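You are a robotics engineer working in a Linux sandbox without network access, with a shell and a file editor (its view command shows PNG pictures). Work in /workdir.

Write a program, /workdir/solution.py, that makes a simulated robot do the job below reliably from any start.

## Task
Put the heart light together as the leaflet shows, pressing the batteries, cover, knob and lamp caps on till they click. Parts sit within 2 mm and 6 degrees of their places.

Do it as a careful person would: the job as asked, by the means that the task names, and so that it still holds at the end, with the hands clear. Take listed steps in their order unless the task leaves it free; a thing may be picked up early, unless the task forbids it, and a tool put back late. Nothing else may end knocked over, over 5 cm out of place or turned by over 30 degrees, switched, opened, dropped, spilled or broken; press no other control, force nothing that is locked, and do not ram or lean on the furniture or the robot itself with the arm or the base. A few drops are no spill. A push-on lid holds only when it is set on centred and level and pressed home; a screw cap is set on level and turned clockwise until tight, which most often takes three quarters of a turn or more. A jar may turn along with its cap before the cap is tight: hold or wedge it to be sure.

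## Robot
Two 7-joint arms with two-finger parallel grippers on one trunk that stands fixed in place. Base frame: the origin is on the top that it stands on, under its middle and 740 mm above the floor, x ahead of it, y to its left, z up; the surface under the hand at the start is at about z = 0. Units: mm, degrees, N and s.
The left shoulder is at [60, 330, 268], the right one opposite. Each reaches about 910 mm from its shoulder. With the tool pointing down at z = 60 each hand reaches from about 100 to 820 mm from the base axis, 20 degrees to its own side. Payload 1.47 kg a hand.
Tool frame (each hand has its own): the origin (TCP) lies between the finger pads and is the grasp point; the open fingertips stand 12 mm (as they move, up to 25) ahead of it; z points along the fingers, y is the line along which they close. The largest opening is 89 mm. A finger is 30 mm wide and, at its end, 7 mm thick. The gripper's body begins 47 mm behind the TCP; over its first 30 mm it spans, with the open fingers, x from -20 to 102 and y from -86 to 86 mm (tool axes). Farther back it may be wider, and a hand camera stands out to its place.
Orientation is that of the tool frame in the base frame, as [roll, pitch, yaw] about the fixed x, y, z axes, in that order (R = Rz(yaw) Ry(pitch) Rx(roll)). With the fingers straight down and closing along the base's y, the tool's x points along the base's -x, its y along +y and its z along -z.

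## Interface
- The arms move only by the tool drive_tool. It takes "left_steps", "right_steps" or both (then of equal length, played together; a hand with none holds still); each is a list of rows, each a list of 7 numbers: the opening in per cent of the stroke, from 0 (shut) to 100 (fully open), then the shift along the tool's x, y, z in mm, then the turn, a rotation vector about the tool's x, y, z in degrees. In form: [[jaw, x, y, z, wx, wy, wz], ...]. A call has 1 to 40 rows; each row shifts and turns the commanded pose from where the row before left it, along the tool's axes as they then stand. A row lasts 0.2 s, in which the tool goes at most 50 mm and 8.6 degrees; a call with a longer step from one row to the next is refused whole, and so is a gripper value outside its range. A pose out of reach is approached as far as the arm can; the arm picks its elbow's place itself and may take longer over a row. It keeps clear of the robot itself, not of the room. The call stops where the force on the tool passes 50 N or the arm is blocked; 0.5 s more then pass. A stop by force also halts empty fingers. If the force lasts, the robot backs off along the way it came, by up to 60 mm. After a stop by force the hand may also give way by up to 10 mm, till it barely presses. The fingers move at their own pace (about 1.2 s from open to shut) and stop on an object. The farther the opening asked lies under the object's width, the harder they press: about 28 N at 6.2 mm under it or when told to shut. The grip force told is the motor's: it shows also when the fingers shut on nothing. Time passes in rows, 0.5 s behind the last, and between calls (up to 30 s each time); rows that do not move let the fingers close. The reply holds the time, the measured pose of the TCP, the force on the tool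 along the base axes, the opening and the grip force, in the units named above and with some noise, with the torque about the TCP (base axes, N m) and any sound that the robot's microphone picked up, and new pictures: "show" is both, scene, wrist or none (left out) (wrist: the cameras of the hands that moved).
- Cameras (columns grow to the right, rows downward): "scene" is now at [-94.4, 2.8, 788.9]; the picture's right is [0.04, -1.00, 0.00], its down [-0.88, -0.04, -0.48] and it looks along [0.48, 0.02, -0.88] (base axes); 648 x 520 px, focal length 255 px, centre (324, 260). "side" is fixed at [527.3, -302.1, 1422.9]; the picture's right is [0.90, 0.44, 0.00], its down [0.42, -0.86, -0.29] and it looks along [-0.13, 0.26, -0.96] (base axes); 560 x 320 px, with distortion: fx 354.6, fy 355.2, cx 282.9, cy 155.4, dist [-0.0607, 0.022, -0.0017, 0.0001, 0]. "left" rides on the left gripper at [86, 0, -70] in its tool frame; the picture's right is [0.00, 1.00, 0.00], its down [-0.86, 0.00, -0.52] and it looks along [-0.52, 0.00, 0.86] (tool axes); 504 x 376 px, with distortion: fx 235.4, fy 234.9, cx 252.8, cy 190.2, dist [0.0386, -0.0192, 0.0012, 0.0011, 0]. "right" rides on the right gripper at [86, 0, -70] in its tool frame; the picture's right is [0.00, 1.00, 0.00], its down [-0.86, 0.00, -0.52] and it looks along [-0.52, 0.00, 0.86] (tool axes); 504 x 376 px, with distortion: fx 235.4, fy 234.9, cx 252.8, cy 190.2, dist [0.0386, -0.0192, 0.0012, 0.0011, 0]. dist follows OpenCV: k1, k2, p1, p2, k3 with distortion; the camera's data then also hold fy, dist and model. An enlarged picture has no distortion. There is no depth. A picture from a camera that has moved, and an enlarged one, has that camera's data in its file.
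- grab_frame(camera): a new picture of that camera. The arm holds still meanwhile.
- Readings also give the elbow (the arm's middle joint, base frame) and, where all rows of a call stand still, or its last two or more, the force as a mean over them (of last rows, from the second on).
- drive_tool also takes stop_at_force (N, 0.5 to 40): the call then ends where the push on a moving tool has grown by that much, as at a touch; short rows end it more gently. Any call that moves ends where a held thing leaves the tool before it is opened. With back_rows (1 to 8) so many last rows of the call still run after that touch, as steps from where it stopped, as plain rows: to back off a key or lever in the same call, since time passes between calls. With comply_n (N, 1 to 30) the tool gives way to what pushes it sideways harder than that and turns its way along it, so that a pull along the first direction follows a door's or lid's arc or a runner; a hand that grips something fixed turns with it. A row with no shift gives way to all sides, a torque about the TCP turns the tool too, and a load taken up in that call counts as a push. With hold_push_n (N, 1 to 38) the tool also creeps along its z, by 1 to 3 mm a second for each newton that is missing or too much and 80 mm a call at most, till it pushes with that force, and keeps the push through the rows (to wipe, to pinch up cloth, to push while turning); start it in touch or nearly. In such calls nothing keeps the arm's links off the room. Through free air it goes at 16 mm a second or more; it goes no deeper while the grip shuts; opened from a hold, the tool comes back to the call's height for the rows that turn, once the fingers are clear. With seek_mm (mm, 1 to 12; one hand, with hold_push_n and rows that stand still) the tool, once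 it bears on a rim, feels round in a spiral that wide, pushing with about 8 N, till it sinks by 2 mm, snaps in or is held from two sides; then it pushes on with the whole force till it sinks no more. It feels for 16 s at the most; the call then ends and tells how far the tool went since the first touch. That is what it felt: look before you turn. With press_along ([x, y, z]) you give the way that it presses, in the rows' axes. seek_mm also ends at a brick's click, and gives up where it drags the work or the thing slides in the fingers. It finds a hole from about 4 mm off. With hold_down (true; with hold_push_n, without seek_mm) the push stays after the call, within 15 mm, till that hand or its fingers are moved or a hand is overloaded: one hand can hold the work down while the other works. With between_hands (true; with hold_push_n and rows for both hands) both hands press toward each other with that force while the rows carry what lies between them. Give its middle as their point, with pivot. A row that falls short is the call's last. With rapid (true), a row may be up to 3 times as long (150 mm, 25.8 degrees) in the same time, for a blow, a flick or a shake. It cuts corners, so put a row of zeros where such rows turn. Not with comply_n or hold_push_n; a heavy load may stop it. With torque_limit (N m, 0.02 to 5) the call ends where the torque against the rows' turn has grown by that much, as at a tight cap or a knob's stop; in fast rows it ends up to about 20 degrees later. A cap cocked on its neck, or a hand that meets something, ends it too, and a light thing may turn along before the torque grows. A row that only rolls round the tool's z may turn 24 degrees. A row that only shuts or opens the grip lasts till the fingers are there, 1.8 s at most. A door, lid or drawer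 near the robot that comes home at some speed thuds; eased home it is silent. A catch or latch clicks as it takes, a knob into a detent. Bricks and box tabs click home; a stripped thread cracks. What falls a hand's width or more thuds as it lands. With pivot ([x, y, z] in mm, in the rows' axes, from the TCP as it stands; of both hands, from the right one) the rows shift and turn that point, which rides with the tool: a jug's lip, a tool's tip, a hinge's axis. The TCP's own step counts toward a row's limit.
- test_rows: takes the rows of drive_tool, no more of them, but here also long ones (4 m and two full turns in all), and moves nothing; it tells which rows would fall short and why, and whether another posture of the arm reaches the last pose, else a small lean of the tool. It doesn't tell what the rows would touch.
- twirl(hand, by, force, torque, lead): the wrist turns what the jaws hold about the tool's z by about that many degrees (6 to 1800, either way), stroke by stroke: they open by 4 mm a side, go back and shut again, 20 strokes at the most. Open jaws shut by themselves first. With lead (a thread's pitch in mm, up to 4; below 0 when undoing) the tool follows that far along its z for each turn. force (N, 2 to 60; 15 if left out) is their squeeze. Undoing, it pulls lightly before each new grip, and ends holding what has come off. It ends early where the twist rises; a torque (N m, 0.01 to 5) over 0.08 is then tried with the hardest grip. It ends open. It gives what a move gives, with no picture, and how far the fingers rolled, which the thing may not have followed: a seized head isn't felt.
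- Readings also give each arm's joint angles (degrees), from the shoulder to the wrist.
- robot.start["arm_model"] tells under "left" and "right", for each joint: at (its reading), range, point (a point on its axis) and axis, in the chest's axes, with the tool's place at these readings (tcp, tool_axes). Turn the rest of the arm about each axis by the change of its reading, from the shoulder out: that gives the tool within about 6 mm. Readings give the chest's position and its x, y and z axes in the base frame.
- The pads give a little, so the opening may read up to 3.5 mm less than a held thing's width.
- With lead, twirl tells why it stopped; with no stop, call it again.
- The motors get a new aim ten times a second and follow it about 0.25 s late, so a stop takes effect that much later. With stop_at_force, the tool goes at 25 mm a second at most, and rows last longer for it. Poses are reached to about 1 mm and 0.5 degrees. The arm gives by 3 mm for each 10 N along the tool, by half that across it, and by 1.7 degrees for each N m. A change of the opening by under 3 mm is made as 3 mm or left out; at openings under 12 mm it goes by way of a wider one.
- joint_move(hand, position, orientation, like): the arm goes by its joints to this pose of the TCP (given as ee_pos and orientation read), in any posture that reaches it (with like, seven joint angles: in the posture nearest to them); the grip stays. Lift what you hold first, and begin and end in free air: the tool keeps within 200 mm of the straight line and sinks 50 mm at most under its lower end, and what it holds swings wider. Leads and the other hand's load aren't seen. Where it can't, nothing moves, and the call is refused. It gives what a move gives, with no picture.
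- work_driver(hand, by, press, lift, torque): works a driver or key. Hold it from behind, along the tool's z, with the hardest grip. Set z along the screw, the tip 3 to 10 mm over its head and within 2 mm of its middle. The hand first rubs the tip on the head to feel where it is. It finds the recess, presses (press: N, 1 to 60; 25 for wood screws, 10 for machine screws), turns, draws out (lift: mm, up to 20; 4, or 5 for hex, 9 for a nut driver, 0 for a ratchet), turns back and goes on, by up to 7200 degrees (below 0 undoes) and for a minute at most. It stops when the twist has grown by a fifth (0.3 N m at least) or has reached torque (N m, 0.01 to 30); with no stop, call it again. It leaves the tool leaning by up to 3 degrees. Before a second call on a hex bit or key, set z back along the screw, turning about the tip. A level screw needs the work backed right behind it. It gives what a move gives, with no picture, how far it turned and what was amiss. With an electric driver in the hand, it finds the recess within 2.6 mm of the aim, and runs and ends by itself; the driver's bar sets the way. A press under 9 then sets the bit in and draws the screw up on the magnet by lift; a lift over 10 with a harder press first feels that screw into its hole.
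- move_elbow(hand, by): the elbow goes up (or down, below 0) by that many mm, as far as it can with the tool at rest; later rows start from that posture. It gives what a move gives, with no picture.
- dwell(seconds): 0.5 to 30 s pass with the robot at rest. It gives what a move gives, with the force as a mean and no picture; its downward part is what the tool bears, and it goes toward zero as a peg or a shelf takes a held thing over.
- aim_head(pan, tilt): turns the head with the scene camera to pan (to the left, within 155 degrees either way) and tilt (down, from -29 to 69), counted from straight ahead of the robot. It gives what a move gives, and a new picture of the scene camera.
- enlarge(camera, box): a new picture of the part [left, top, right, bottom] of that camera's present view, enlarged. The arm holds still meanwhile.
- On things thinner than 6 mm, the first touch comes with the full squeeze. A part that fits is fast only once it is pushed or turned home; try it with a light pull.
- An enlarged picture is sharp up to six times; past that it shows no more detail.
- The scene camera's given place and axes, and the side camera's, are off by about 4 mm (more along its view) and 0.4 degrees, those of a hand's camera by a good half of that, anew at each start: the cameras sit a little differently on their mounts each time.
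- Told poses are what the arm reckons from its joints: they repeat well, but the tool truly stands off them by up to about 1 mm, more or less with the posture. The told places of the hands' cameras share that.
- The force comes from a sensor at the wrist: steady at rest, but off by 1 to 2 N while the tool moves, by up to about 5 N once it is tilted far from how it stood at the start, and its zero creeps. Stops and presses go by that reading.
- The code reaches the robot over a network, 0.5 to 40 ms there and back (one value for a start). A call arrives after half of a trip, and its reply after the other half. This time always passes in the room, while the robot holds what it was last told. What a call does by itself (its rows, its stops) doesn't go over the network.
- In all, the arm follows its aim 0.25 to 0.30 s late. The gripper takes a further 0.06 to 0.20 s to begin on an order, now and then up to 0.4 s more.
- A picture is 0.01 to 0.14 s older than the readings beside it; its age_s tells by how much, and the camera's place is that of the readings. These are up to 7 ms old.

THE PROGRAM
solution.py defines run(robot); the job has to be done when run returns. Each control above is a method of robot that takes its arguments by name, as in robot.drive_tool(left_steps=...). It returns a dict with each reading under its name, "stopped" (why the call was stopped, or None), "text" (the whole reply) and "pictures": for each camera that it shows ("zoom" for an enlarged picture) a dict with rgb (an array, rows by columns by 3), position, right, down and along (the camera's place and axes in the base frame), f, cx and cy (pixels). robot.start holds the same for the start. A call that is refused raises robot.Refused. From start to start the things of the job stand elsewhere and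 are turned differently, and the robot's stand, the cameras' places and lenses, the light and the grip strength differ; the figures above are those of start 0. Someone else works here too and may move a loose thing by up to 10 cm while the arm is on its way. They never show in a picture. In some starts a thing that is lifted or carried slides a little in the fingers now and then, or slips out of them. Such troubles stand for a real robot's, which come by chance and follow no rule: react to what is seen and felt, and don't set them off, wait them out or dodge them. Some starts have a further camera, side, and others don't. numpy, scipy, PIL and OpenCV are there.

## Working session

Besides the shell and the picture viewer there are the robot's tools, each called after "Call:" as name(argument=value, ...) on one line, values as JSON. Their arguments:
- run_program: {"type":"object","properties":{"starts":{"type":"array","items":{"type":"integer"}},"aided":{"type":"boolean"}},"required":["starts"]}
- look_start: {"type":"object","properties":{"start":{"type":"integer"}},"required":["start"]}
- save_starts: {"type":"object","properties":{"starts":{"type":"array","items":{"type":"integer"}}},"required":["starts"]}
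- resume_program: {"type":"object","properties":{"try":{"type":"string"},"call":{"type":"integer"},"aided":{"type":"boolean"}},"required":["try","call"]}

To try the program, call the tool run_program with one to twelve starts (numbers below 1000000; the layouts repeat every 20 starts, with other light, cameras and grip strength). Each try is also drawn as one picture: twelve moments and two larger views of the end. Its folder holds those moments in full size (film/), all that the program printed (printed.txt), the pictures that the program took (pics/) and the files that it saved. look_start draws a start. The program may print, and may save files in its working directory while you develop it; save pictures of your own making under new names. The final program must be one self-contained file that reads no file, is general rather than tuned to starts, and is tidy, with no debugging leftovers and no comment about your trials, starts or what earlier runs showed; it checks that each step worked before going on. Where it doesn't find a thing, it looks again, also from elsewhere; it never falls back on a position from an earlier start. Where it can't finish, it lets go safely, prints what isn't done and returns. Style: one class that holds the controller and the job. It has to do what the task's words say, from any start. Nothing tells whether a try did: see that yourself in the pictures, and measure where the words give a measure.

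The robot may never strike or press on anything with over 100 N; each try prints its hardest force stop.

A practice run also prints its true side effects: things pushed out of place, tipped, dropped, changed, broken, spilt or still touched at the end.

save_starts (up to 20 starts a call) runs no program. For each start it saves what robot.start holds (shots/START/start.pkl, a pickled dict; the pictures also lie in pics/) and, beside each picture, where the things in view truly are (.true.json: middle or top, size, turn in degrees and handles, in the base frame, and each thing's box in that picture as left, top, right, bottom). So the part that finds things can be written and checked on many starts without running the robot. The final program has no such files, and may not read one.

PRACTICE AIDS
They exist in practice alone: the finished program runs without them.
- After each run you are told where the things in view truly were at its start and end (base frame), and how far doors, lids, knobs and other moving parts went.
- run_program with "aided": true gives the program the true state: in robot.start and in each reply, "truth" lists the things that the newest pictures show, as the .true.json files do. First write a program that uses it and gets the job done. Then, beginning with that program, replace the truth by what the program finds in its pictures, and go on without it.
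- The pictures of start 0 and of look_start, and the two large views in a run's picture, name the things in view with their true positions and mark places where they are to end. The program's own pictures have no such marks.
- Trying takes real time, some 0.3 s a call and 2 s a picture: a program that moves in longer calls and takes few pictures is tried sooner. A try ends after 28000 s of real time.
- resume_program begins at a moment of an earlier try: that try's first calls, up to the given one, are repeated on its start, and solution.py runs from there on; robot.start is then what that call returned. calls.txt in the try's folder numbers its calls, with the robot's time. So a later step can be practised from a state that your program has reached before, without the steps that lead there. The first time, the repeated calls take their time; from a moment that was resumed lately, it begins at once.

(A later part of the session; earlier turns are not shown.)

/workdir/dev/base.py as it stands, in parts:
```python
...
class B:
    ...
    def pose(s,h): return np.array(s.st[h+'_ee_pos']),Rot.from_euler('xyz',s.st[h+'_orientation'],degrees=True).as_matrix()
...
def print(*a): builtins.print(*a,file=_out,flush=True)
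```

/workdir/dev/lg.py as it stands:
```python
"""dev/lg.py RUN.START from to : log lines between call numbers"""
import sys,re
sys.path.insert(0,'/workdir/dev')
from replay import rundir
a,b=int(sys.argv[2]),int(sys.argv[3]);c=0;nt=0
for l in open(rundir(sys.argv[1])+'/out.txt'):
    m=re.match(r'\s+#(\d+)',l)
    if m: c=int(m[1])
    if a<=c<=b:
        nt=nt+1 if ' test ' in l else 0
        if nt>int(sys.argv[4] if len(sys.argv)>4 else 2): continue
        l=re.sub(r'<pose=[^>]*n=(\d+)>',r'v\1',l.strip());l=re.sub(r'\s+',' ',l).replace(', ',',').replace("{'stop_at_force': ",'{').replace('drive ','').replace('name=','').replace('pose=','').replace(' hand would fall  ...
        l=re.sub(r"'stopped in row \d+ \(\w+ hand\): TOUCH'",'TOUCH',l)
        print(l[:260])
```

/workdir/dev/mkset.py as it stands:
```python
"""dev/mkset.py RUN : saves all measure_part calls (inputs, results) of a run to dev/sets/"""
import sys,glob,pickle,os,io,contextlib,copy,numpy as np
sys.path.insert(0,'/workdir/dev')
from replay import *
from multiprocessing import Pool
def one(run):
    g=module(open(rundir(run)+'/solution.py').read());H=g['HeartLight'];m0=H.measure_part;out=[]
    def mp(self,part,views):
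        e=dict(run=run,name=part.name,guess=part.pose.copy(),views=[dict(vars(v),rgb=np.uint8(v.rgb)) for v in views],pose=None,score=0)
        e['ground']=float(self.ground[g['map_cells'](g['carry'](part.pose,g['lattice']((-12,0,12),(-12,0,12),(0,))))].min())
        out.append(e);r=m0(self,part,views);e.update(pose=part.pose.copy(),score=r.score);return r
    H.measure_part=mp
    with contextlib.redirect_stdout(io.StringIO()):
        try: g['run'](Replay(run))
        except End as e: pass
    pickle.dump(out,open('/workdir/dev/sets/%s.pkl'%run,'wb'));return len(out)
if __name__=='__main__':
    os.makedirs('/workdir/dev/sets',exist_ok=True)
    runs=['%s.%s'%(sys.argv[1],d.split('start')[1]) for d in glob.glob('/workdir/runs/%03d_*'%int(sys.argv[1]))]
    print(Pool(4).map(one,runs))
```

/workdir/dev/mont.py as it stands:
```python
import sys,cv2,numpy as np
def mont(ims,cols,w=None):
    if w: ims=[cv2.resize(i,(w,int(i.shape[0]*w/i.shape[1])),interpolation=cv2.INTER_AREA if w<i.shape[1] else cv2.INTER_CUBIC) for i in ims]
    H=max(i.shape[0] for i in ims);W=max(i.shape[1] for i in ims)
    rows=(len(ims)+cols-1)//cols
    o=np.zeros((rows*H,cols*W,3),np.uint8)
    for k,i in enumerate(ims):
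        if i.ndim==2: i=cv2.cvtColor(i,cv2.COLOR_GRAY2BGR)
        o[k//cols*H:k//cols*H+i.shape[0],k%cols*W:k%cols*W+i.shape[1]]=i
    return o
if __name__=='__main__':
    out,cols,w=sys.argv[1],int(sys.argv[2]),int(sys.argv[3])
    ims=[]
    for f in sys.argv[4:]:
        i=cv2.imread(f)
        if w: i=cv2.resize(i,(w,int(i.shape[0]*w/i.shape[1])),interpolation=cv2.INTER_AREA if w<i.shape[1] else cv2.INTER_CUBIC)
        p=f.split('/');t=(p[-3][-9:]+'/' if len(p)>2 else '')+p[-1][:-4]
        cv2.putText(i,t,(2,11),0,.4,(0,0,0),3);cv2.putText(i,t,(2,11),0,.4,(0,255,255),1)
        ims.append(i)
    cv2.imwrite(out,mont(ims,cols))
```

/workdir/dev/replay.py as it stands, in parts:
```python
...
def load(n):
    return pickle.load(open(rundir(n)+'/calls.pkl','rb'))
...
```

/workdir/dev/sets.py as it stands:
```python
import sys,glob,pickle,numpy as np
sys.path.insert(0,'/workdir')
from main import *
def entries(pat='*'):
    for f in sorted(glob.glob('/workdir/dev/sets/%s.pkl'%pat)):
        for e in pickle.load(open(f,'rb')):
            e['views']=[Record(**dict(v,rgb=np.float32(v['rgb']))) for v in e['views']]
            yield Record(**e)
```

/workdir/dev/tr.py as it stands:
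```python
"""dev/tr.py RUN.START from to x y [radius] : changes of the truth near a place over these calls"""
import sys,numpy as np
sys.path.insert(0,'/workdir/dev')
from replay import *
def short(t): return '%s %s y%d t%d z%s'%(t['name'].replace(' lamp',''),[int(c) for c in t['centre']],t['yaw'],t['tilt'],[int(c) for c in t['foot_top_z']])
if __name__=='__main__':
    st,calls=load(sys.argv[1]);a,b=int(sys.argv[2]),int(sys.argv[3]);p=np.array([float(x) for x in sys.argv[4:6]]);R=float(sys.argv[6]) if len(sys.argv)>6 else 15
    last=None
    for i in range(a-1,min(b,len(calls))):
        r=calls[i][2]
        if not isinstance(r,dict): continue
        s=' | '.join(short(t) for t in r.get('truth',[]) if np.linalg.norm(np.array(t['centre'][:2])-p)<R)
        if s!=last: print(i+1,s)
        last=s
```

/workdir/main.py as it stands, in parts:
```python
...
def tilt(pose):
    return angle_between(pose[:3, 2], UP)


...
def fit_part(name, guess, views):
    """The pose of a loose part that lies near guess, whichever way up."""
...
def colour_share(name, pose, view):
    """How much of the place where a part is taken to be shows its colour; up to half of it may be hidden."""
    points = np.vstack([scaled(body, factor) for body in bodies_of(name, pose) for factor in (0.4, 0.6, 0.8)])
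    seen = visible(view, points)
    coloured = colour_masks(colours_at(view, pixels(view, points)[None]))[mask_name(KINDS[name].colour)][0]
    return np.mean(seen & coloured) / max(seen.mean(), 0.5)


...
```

```bash
cd /workdir && python3 dev/lg.py 16.18 198 232 1 | cut -c1-230 | grep -v "^loose"
```

```text
#198 277.4 r {3} [302.3,-60.6,66.9] [-179.8,0.1,63.4] F [-0.2,-0.4,1.1] w 0.0 22.0 q [-94,3,142,150,-3,32,-12] [TOUCH]
#199 279.1 r [301.7,-60.8,66.4] [-179.9,-0.5,63.3] F [0.4,-0.5,14.7] w 0.0 22.0 q [-94,3,142,151,-3,31,-12]
#200 280.9 r [302.4,-61.2,65.3] [-179.7,-0.5,63.6] F [0.8,-0.7,27.6] w 0.0 22.4 q [-94,3,141,151,-3,31,-13] ['heard: snap']
#201 282.6 r [302.0,-61.2,66.6] [-179.9,0.2,63.5] F [-0.4,-0.3,0.3] w 0.0 20.6 q [-93,3,141,150,-3,32,-12]
* bear_down [-0.1 -0.4 0.2] -> None
#202 283.5 r [302.0,-60.7,76.2] [-179.9,0.2,63.5] F [-0.1,-0.3,0.1] w 0.0 20.5 q [-93,5,141,150,-5,34,-11]
* press_home knob [88,-77.80,32.70] -> None
* set_in [88,-77.80,32.70] -> True
* do_step knob [88,-77.80,32.70] -> None
* find red cap [0,-77.70,42.70] -> <red cap [ 75.48 209.74 10. ] h14.0 t0.0>
#203 test right: row 12,13 (row 12: the arm would meet the robot's body; short by 26.0 mm and 3.0 degrees; no clear posture reaches the last pose from here; it does with the tool turned b
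* choose_grasp <red cap [ 75.48 209.74 10. ] h14.0 t0.0> [0,-77.70,42.70] -> <tool=[ 75.48 209.74 28.98] h149.0 t180.0 direct=True cost=1.17 hand=right>
#206 test right: row 12,13 (row 12: the arm would meet the other arm; short by 23.0 mm and 2.0 degrees; no clear posture reaches the last pose from here; it does with the tool turned by [
#208 289.1 r [88.3,190.0,100.8] [-179.8,-0.2,-165.8] F [-0.6,-0.1,0.4] w 36.6 0.1 q [-67,-21,152,114,13,47,-116] ['stops so far: 1',"stopped in row 21 (right hand): the arm was blocked (arm near the robot's body); the commanded po
! pick the arm was stopped on its way
#209 289.8 r [90.6,189.5,100.9] [-179.9,-0.1,-166.1] F [-0.2,-0.3,0.3] w 36.6 0.1 q [-67,-21,152,114,13,47,-116] ['stops so far: 1']
#211 291.6 r [90.6,189.0,190.3] [-179.9,-0.1,-166.1] F [-0.3,-0.2,0.5] w 36.6 0.0 q [-60,-14,144,108,9,60,-114] ['stops so far: 1']
* take_stock v212 red cap -> None
* find red cap [0,-77.70,42.70] -> <red cap [ 72.41 208.36 10. ] h180.0 t0.0>
#213 test right: row 9,10,11 (row 9: the arm would meet the robot's body; short by 7.0 mm and 4.0 degrees; no clear posture reaches the last pose from here; it does with the tool turned
* choose_grasp <red cap [ 72.41 208.36 10. ] h180.0 t0.0> [0,-77.70,42.70] -> <tool=[ 72.41 208.36 28.98] h-135.0 t180.0 direct=True cost=1.17 hand=right>
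#217 test right: row 5 (row 5: the arm would meet the robot's body; short by 21.0 mm and 6.0 degrees; no clear posture reaches the last pose from here; it does with the tool turned by [3.0
#220 294.6 r [118.8,162.3,104.5] [-179.9,-0.1,-135.2] F [-0.2,-0.3,0.3] w 36.6 0.1 q [-67,-16,149,120,11,45,-149] ['stops so far: 1']
* take_stock v221 red cap -> None
* measure_part <red cap [ 72.95 208.99 10. ] h63.4 t0.0> [v222] -> <[ 72.95 208.99 9.06] h0.0 t0.0 score=0.95>
#223 test right: row 14,15,16,17 (row 14: the arm would meet the robot's body; short by 5.0 mm and 7.0 degrees; no clear posture reaches the last pose from here; it does with the tool t
* choose_grasp <red cap [ 72.95 208.99 10. ] h63.4 t0.0> [0,-77.70,42.70] -> <tool=[ 72.95 208.99 28.98] h-131.6 t180.0 direct=True cost=1.17 hand=right>
#226 296.9 r [72.5,209.0,69.4] [180.0,0.0,-131.5] F [-0.1,-0.4,0.5] w 36.6 0.1 q [-67,-27,153,111,16,45,-151] ['stops so far: 1']
* measure_part <red cap [ 72.96 209.24 10. ] h63.4 t0.0> [v222,v227] -> <[ 72.96 209.24 8.53] h0.0 t0.0 score=0.96>
#228 test right: row 3,4,5,6,7,8,9,10,11,12,13,14,15,16,17,18,20 (row 3: the arm would meet the robot's body; short by 0.0 mm and 5.0 degrees; no clear posture reaches the
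* choose_grasp <red cap [ 72.96 209.24 10. ] h63.4 t0.0> [0,-77.70,42.70] -> <tool=[ 72.96 209.24 28.98] h-131.6 t180.0 direct=True cost=1.17 hand=right>
#231 298.6 r {6} [72.7,209.2,54.8] [180.0,0.0,-131.5] F [0.0,-0.3,0.5] w 36.6 0.0 q [-67,-29,154,111,17,43,-152] ['stops so far: 1']
#232 301.4 r {5} [72.7,209.3,28.2] [180.0,0.0,-131.5] F [-0.2,-0.4,0.2] w 36.6 0.1 q [-68,-32,155,111,20,40,-153] ['stops so far: 1']
```

```bash
cd /workdir && python3 dev/lg.py 16.2 335 362 0 | cut -c1-230 | grep -v "^loose"; python3 dev/tr.py 16.2 330 460 57 148 60 | cut -c1-150 | head -20
```

```text
#336 473.2 r [210.0,-251.7,72.0] [179.7,17.8,33.3] F [-0.6,-0.3,0.0] w 36.9 0.1 q [22,-31,8,171,3,57,-6]
* measure_part <white cap [ 192.72 -262.14 16. ] h63.4 t0.0> [v326,v337] -> <[ 192.72 -262.14 14.89] h0.0 t0.0 score=0.85>
#339 477.8 r [351.6,-574.3,349.8] [-179.8,0.0,-40.1] F [-0.7,0.0,0.3] w 36.9 0.0 q [-17,-20,-18,115,-6,83,6]
* choose_grasp <white cap [ 192.72 -262.14 16. ] h63.4 t0.0> [35.80,-37.94,42.70] -> <tool=[ 192.72 -262.14 34.98] h-86.6 t180.0 direct=True cost=1.17 hand=left>
#341 484.6 l [190.2,-261.9,75.3] [179.6,0.2,-86.6] F [-0.4,0.4,0.3] w 37.2 0.1 q [-93,-36,168,92,9,52,-14]
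* measure_part <white cap [ 193.2 -262.01 16. ] h63.4 t0.0> [v326,v337,v342] -> <[ 193.2 -262.01 15.29] h0.0 t0.0 score=0.92>
#349 492.5 l [351.6,575.7,348.8] [179.7,0.0,40.0] F [-0.4,0.3,0.3] w 37.2 0.1 q [-134,49,125,112,-38,98,36]
#350 493.8 move_ l [352.0,575.0,347.8] [179.7,0.0,40.0] F [-0.4,0.3,0.3] w 37.2 0.1 q [-168,26,139,115,-16,85,15]
* choose_grasp <white cap [ 193.2 -262.01 16. ] h63.4 t0.0> [35.80,-37.94,42.70] -> <tool=[ 195.43 -260.53 35.19] h33.4 t162.0 direct=False cost=58.77 hand=right>
#352 497.8 r [205.7,-254.4,72.4] [-180.0,18.2,33.5] F [-0.9,-0.1,0.0] w 36.9 0.1 q [22,-32,7,172,3,58,-7]
* measure_part <white cap [ 192.82 -261.82 16. ] h63.4 t0.0> [v326,v337,v342 ..4] -> <[ 192.82 -261.82 15.07] h0.0 t0.0 score=0.98>
#355 502.4 r [351.1,-574.2,350.5] [179.8,0.2,-39.9] F [-0.4,-0.1,0.0] w 36.9 0.0 q [-16,-20,-18,115,-6,83,6]
* choose_grasp <white cap [ 192.82 -261.82 16. ] h63.4 t0.0> [35.80,-37.94,42.70] -> <tool=[ 192.82 -261.82 34.98] h-86.6 t180.0 direct=True cost=1.17 hand=left>
#357 509.2 l [191.4,-261.8,73.8] [179.9,0.1,-86.7] F [-0.5,0.4,0.1] w 37.2 0.1 q [-93,-36,169,92,8,51,-14]
#358 510.4 l {6} [192.3,-261.2,60.6] [179.9,0.1,-86.8] F [-0.5,0.3,0.2] w 37.2 0.1 q [-97,-37,173,93,5,49,-12]
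#359 513.1 l {5} [192.8,-261.3,53.5] [179.9,0.0,-86.7] F [-0.4,0.3,0.4] w 37.2 0.0 q [-98,-37,175,93,4,49,-11]
! pick the fingers met something on their way down
#360 514.0 l [193.1,-261.2,70.1] [179.9,0.0,-86.7] F [-0.5,0.4,0.3] w 37.2 0.0 q [-95,-36,171,92,6,51,-13]
330 white cap [57, 148, 10] y-165 t0 z[0, 20] | yellow cap [41, 205, 10] y-130 t0 z[0, 20]
```

```bash
cd /workdir && python3 dev/lg.py 16.17 930 938 0 | cut -c1-230 | grep -v "^loose"; for s in 13 14 16 17 19; do grep -B12 "! measure_part" runs/016_start$s/out.txt | grep -E "\* find |take_stock|! meas" | sed -E 's/<pose=[^>]*n=([0-9]+)>/v\1/' | cut -c1-130; done
```

```text
#932 1281.1 r [207.8,-414.3,72.7] [-179.8,18.1,-11.4] F [1.0,-0.5,0.1] w 36.7 0.1 q [-158,45,126,168,-39,69,18]
#933 1282.2 move_ r [207.7,-414.3,72.7] [-179.8,18.0,-11.4] F [0.9,-0.4,0.1] w 36.7 0.0 q [-175,35,145,170,-25,61,6]
* measure_part <yellow cap [ 189.41 -410.71 16. ] h63.4 t0.0> [v930,v934] -> <[ 189.41 -410.71 15.94] h0.0 t0.0 score=0.98>
* choose_grasp <yellow cap [ 189.41 -410.71 16. ] h63.4 t0.0> [-39.77,75.41,42.70] -> <tool=[ 192.03 -411.25 35.19] h-11.6 t162.0 direct=False cost=58.77 hand=right>
#936 1283.8 r {6} [200.0,-413.3,60.1] [-179.7,18.0,-11.4] F [0.8,-0.3,0.3] w 36.7 0.0 q [-172,36,138,172,-30,60,9]
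#937 1286.5 r {5} [194.4,-411.9,41.2] [-179.8,18.0,-11.4] F [0.9,-0.5,0.0] w 36.7 0.0 q [-174,31,139,174,-30,53,7]
! pick the fingers met something on their way down
#938 1287.7 r [204.4,-413.0,74.0] [-179.7,17.9,-11.4] F [0.8,-0.5,0.1] w 36.7 0.1 q [-170,39,138,170,-30,64,10]
 * find knob [88, -77.80, 32.70] -> <name=knob pose=[ 225.94 -197.96   14.  ] h142.1 t0.0>
 * take_stock v198 knob -> None
 ! measure_part it is not where it was seen
 * find cover [0, 5.70, 32] -> <name=cover pose=[ 162.53 -516.02   16.  ] h22.6 t0.0>
 * take_stock v204 cover -> None
 ! measure_part it is not where it was seen
 * find knob [88, -77.80, 32.70] -> <name=knob pose=[ 416.43 -528.69   14.  ] h90.0 t0.0>
 * take_stock v242 knob -> None
 ! measure_part it is not where it was seen
 * find white cap [-35.80, -37.94, 42.70] -> <name=white cap pose=[346.68 288.3   16.  ] h180.0 t0.0>
 * take_stock v402 white cap -> None
 ! measure_part it is not where it was seen
 * find knob [88, -77.80, 32.70] -> <name=knob pose=[ 521.69 -401.49   14.  ] h116.6 t0.0>
 * take_stock v199 knob -> None
 ! measure_part it is not where it was seen
 * find knob [88, -77.80, 32.70] -> <name=knob pose=[287.   -22.99  30.  ] h135.0 t0.0>
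 * take_stock v279 knob -> None
 ! measure_part it is not where it was seen
 * find knob [88, -77.80, 32.70] -> <name=knob pose=[ 234.34 -411.2    14.  ] h26.6 t0.0>
 * take_stock v295 knob -> None
 ! measure_part it is not where it was seen
 * find white cap [78.54, 51.55, 42.70] -> <name=white cap pose=[134.15 153.02  10.  ] h90.0 t0.0>
 * take_stock v512 white cap -> None
 ! measure_part it is not where it was seen
 * find yellow cap [-39.77, 75.41, 42.70] -> <name=yellow cap pose=[ 175.29 -582.83   16.  ] h116.6 t0.0>
 * take_stock v661 yellow cap -> None
 ! measure_part it is not where it was seen
```

```bash
cd /workdir && python3 dev/show.py 16.13 199 16.14 205 243 403 16.16 200 16.17 280 296 513 2>&1 | tail -3
```

```text
(no output)
```

View /workdir/v/a.png

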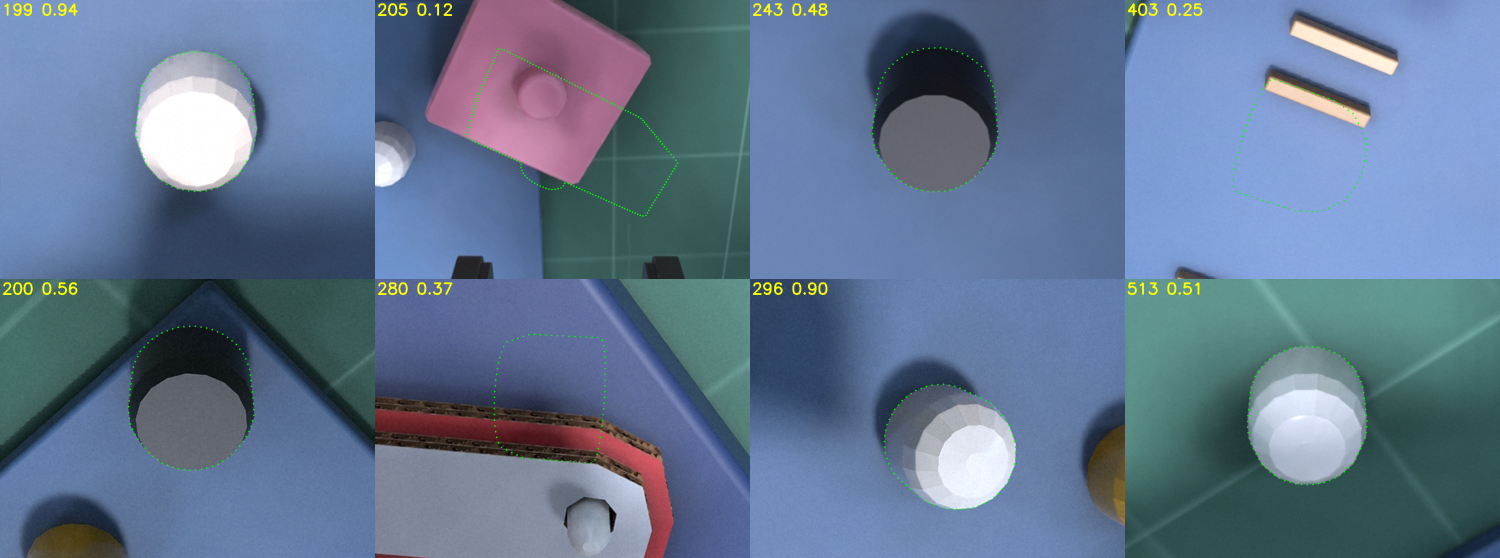

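```bash
cd /workdir && sed -i 's/Pool(4)/Pool(2)/' dev/mkset.py && python3 dev/mkset.py 16; du -sh dev/sets; cat > /tmp/c.py <<'EOF'
import sys,time;sys.path.insert(0,'/workdir/dev')
from sets import *
np.set_printoptions(precision=2,suppress=True,linewidth=200)
S={}
for e in entries(sys.argv[1]):
    t=time.time();f=fit_part(e.name,e.guess,e.views);t=time.time()-t
    c=colour_share(e.name,f.pose,e.views[-1]) if f.score else 0
    g=f.score>0.4 and f.score+c>1.28;w=0
    if g and e.name=='knob' and f.score<0.85: w=fit_part('white cap',f.pose,e.views).score;g=w<f.score+.1
    if not g or g!=(e.pose is not None) or f.score+c<1.55 or f.score<.7: print(e.run,e.views[-1].n,len(e.views),e.name,'old %.2f new %.2f col %.2f white %.2f'%(e.score,f.score,c,w),g)
    if g: S.setdefault(e.name,[]).append((f.score,c,t))
for n,r in S.items(): print(n,len(r),np.percentile(r,[0,50,100],axis=0).T.ravel())
EOF
python3 /tmp/c.py '16.*'
```

```text
[65, 41, 43, 43, 46, 43, 44, 38, 51, 43, 47, 74]
974M	dev/sets
16.13 202 2 knob old 0.00 new 0.74 col 1.00 white 0.94 False
16.14 205 1 cover old 0.00 new 0.12 col 0.58 white 0.00 False
16.14 246 2 knob old 0.00 new 0.48 col 0.00 white 0.00 False
16.14 403 1 white cap old 0.00 new 0.25 col 0.02 white 0.00 False
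16.16 203 2 knob old 0.00 new 0.56 col 0.00 white 0.00 False
16.17 152 1 silver heart old 0.68 new 0.68 col 1.00 white 0.00 True
16.17 160 1 silver heart old 0.68 new 0.68 col 1.00 white 0.00 True
16.17 198 1 silver heart old 0.70 new 0.70 col 1.00 white 0.00 True
16.17 206 1 silver heart old 0.70 new 0.70 col 1.00 white 0.00 True
16.17 217 1 silver heart old 0.70 new 0.70 col 1.00 white 0.00 True
16.17 280 1 knob old 0.00 new 0.37 col 0.04 white 0.00 False
16.17 296 1 knob old 0.00 new 0.57 col 0.94 white 0.90 False
16.17 516 2 white cap old 0.00 new 0.51 col 0.00 white 0.00 False
16.17 668 1 white cap old 0.49 new 0.49 col 0.82 white 0.00 True
16.17 678 2 white cap old 0.53 new 0.53 col 0.98 white 0.00 True
16.19 662 1 yellow cap old 0.00 new 0.19 col 0.94 white 0.00 False
16.9 145 1 silver heart old 0.69 new 0.69 col 1.00 white 0.00 True
battery 64 [0.83 0.95 1.   0.84 0.95 1.   0.01 0.03 0.05]
red heart 36 [0.81 0.91 0.98 0.9  0.97 0.98 0.03 0.04 0.1 ]
silver heart 50 [0.68 0.88 0.98 0.95 1.   1.   0.03 0.04 0.1 ]
cover 24 [0.84 0.99 1.   0.88 1.   1.   0.02 0.11 1.19]
knob 30 [0.79 0.93 0.99 0.8  0.9  1.   0.02 0.04 0.39]
red cap 77 [0.83 0.96 0.99 0.74 0.96 1.   0.01 0.03 0.43]
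white cap 146 [0.49 0.96 1.   0.82 1.   1.   0.01 0.04 0.55]
yellow cap 142 [0.8  0.96 1.   0.76 0.98 1.   0.01 0.03 0.54]
```

```bash
cd /workdir && python3 dev/tr.py 16.14 240 250 417 -526 120 | cut -c1-200; python3 dev/tr.py 16.16 198 207 519 -400 120| cut -c1-200;  python3 dev/tr.py 16.17 510 520 135 151 120| cut -c1-200; python3 dev/lg.py 16.17 660 720 0 | grep "^[*!]" | cut -c1-200; python3 dev/show.py 16.17 668 678 16.19 662 16.14 204t
```

```text
240 black knob [417, -526, 14] y-115 t0 z[6, 22] | red cap [427, -571, 16] y-175 t0 z[6, 26]
245 black knob [424, -474, 14] y-115 t0 z[6, 22] | red cap [427, -571, 16] y-175 t0 z[6, 26]
198 black knob [519, -400, 14] y-48 t0 z[6, 22] | yellow cap [504, -354, 16] y53 t0 z[6, 26]
202 black knob [430, -380, 14] y-80 t0 z[6, 22] | yellow cap [504, -354, 16] y53 t0 z[6, 26]
510 white cap [135, 151, 10] y45 t0 z[0, 20] | yellow cap [167, 216, 10] y89 t0 z[0, 20]
515 white cap [81, 210, 10] y45 t0 z[0, 20] | yellow cap [167, 216, 10] y89 t0 z[0, 20]
516 white cap [79, 212, 10] y45 t0 z[0, 20] | yellow cap [167, 216, 10] y89 t0 z[0, 20]
517 white cap [79, 213, 10] y44 t0 z[0, 20] | yellow cap [167, 216, 10] y89 t0 z[0, 20]
* choose_grasp <white cap [ 226.07 -406.22 16. ] h90.0 t0.0> [-78.54,51.55,42.70] -> <tool=[ 232.34 -399.95 33.01] h-135.0 t155.0 direct=False cost=61.17 hand=left>
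* take_stock v667 white cap -> None
* measure_part <white cap [ 223.48 -404.59 16. ] h63.4 t0.0> [v668] -> <[ 223.48 -404.59 15.4 ] h0.0 t0.0 score=0.49>
* choose_grasp <white cap [ 223.48 -404.59 16. ] h63.4 t0.0> [-78.54,51.55,42.70] -> <tool=[ 229.37 -397.95 33.01] h-131.6 t155.0 direct=False cost=61.17 hand=left>
* measure_part <white cap [ 229.03 -407.86 20.37] h152.1 t13.9> [v668,v678] -> <[ 229.03 -407.86 20.37] h-83.3 t13.9 score=0.53>
* choose_grasp <white cap [ 229.03 -407.86 20.37] h152.1 t13.9> [-78.54,51.55,42.70] -> <tool=[ 233.05 -409.98 38.8 ] h-27.9 t166.1 direct=True cost=1.18 hand=right>
* measure_part <white cap [ 233.34 -407.2 16.8 ] h63.4 t0.0> [v668,v678,v685] -> <[ 233.34 -407.2 16.8 ] h0.0 t0.0 score=0.84>
* choose_grasp <white cap [ 233.34 -407.2 16.8 ] h63.4 t0.0> [-78.54,51.55,42.70] -> <tool=[ 236.33 -411.73 35.06] h123.4 t165.0 direct=False cost=53.17 hand=right>
* measure_part <white cap [ 231.65 -406.7 16. ] h63.4 t0.0> [v668,v678,v685 ..4] -> <[ 231.65 -406.7 15.38] h0.0 t0.0 score=0.98>
* choose_grasp <white cap [ 231.65 -406.7 16. ] h63.4 t0.0> [-78.54,51.55,42.70] -> <tool=[ 232.83 -407.74 35.3 ] h138.4 t165.0 direct=False cost=56.37 hand=right>
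* pick <white cap [ 231.65 -406.7 16. ] h63.4 t0.0> [-78.54,51.55,42.70] -> True
* line_up [-78.54,51.55,42.70] -> None
* set_in [-78.54,51.55,42.70] -> False
* measure_held -> <[ 237.68 -412.09 54.35] h-41.2 t1.5 score=0.96>
* set_aside -> None
* find white cap [-78.54,51.55,42.70] -> <white cap [200.24 -29.96 9.25] h124.3 t1.3>
* choose_grasp <white cap [200.24 -29.96 9.25] h124.3 t1.3> [-78.54,51.55,42.70] -> <tool=[200.5 -30.33 28.22] h94.3 t178.7 direct=True cost=1.45 hand=right>
* take_stock v720 white cap -> None
* measure_part <white cap [200.54 -29.81 10.4 ] h63.4 t0.0> [v721] -> <[200.54 -29.81 10.4 ] h0.0 t0.0 score=0.98>
* choose_grasp <white cap [200.54 -29.81 10.4 ] h63.4 t0.0> [-78.54,51.55,42.70] -> <tool=[200.54 -29.81 29.38] h78.4 t180.0 direct=True cost=1.17 hand=right>
```

View /workdir/v/a.png

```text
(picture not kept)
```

```bash
cd /workdir && python3 dev/lg.py 16.17 660 686 0 | grep "^#" | cut -c1-200; python3 - <<'EOF'
import sys;sys.path.insert(0,'dev')
from replay import *
st,c=load('16.17')
for n in (666,667,668,677,678):
    name,a,r=c[n-1]
    print(n,name,{k:v for k,v in r.items() if k in('t','left_ee_pos','left_orientation')},[(k,p['position'],p.get('age_s')) for k,p in r['pictures'].items()])
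print(c[666][2].keys(), c[666][2]['pictures']['zoom'].keys(), c[666][2]['text'])
EOF
```

```text
#662 914.0 r [349.5,-574.2,348.7] [-179.8,-0.2,-40.0] F [0.5,-0.2,-0.4] w 0.0 23.0 q [-129,55,126,112,-42,103,41]
#663 915.4 move_ r [350.0,-574.1,348.8] [-179.8,-0.2,-40.0] F [0.7,-0.1,-0.4] w 0.0 22.9 q [-169,26,140,116,-16,85,15]
#666 923.5 l [253.3,-378.1,101.0] [158.9,-14.0,-77.7] F [-0.7,-0.3,0.1] w 36.7 0.0 q [-97,-58,152,57,52,66,-32]
#670 931.4 l [347.0,575.2,349.9] [179.9,-0.2,40.3] F [-1.4,-0.4,-0.7] w 36.7 0.1 q [-135,49,126,113,-38,98,36]
#671 932.8 move_ l [347.2,574.7,349.8] [179.9,-0.2,40.2] F [-0.6,-0.4,-0.2] w 36.7 0.0 q [-171,26,141,116,-16,85,15]
#677 940.9 l [238.7,-385.4,70.4] [-179.9,-25.1,-131.7] F [-0.7,-0.6,-0.6] w 36.7 0.0 q [-94,-60,151,60,55,60,-86]
#680 949.0 l [352.6,574.1,350.7] [-179.9,-0.3,39.8] F [-0.5,-0.6,-0.6] w 36.7 0.1 q [-140,42,127,113,-33,94,31]
#681 950.3 move_ l [352.9,573.8,350.5] [-179.9,-0.2,39.8] F [-0.2,-0.6,-0.7] w 36.7 0.1 q [-170,25,141,115,-15,85,15]
#683 954.3 r [241.6,-414.4,78.1] [179.9,13.9,-27.7] F [0.5,0.2,-0.5] w 36.7 0.1 q [-155,44,123,166,-38,64,33]
#684 955.4 move_ r [241.8,-414.7,78.2] [179.8,13.8,-27.7] F [0.5,0.1,-0.6] w 36.7 0.1 q [-169,35,138,167,-25,57,22]
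666 drive_tool {'t': 923.5, 'left_ee_pos': [253.3, -378.1, 101.0], 'left_orientation': [158.9, -14.0, -77.7]} []
667 enlarge {} [('zoom', array([ 292.8, -438. ,  184.7]), 0.103)]
668 enlarge {} [('zoom', array([ 292.9, -437.9,  184.6]), 0.107)]
677 drive_tool {'t': 940.9, 'left_ee_pos': [238.7, -385.4, 70.4], 'left_orientation': [-179.9, -25.1, -131.7]} []
678 enlarge {} [('zoom', array([ 207. , -420.7,  169.5]), 0.113)]
dict_keys(['stopped', 'text', '1.00 times; it has an f, cx and cy of its own', 'truth', 'pictures']) dict_keys(['position', 'right', 'down', 'along', 'f', 'cx', 'cy', 'age_s', 'rgb']) 1.00 times; it has an f, cx and cy of its own
```

```bash
cd /workdir && cat > /tmp/f.py <<'EOF'
import sys,time;sys.path.insert(0,'/workdir/dev')
from sets import *
import main
np.set_printoptions(precision=2,suppress=True,linewidth=200)
f0=main.fit
def f(*a,**k):
    r=f0(*a,**k);print('   ',a[2][:3,3],'t%.0f'%tilt(a[2]),'->',r.pose[:3,3],'t%.0f'%tilt(r.pose),'%.2f'%r.score);return r
for e in entries('16.17'):
    if e.views[-1].n in(296,668):
        print(e.views[-1].n,e.guess[:3,3],e.views[-1].pose[:3,3],e.views[-1].pose[:3,2],e.views[-1].f,e.views[-1].centre,e.views[-1].rgb.shape)
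        if e.views[-1].n==668: main.fit=f
        r=fit_part('white cap',e.guess,e.views);print(r.pose[:3,3],r.score)
EOF
python3 /tmp/f.py | head -16;  python3 dev/tr.py 16.17 280 700 231 -407 20 | cut -c1-200
```

```text
296 [ 234.34 -411.2    14.  ] [ 304.15 -428.    186.67] [-0.4   0.16 -0.9 ] 1414.1 [274.2 297.1] (376, 504, 3)
[ 229.91 -407.02   15.74] 0.8896657197836804
668 [ 226.07 -406.22   16.  ] [ 291.38 -437.77  186.69] [-0.37  0.24 -0.9 ] 1414.1 [274.2 291. ] (376, 504, 3)
    [ 226.07 -406.22   16.  ] t0 -> [ 223.55 -404.57   15.49] t0 0.45
    [ 223.75 -404.67   16.  ] t0 -> [ 223.45 -404.71   15.69] t1 0.49
    [ 223.75 -404.67   16.  ] t180 -> [ 225.94 -405.72   15.26] t175 0.44
    [ 225.   -405.28   19.17] t22 -> [ 227.17 -406.11   18.62] t19 0.44
    [ 225.   -405.28   19.17] t22 -> [ 224.95 -403.52   19.17] t15 0.42
    [ 225.   -405.28   19.17] t22 -> [ 223.45 -405.55   19.34] t14 0.42
    [ 225.   -405.28   19.17] t22 -> [ 224.78 -406.61   18.74] t11 0.42
    [ 223.93 -404.75   16.45] t95 -> [ 226.29 -405.78   15.81] t97 0.40
    [ 223.93 -404.75   16.45] t95 -> [ 226.15 -405.84   15.57] t97 0.39
    [ 223.93 -404.75   16.45] t95 -> [ 226.12 -406.17   15.79] t95 0.41
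    [ 223.93 -404.75   16.45] t95 -> [ 225.81 -404.42   16.09] t94 0.25
    [ 223.93 -404.75   16.45] t95 -> [ 224.62 -403.57   16.82] t96 0.30
    [ 223.93 -404.75   16.45] t95 -> [ 223.14 -404.15   16.09] t98 0.37
280 white cap [231, -407, 16] y-129 t0 z[6, 26]
```

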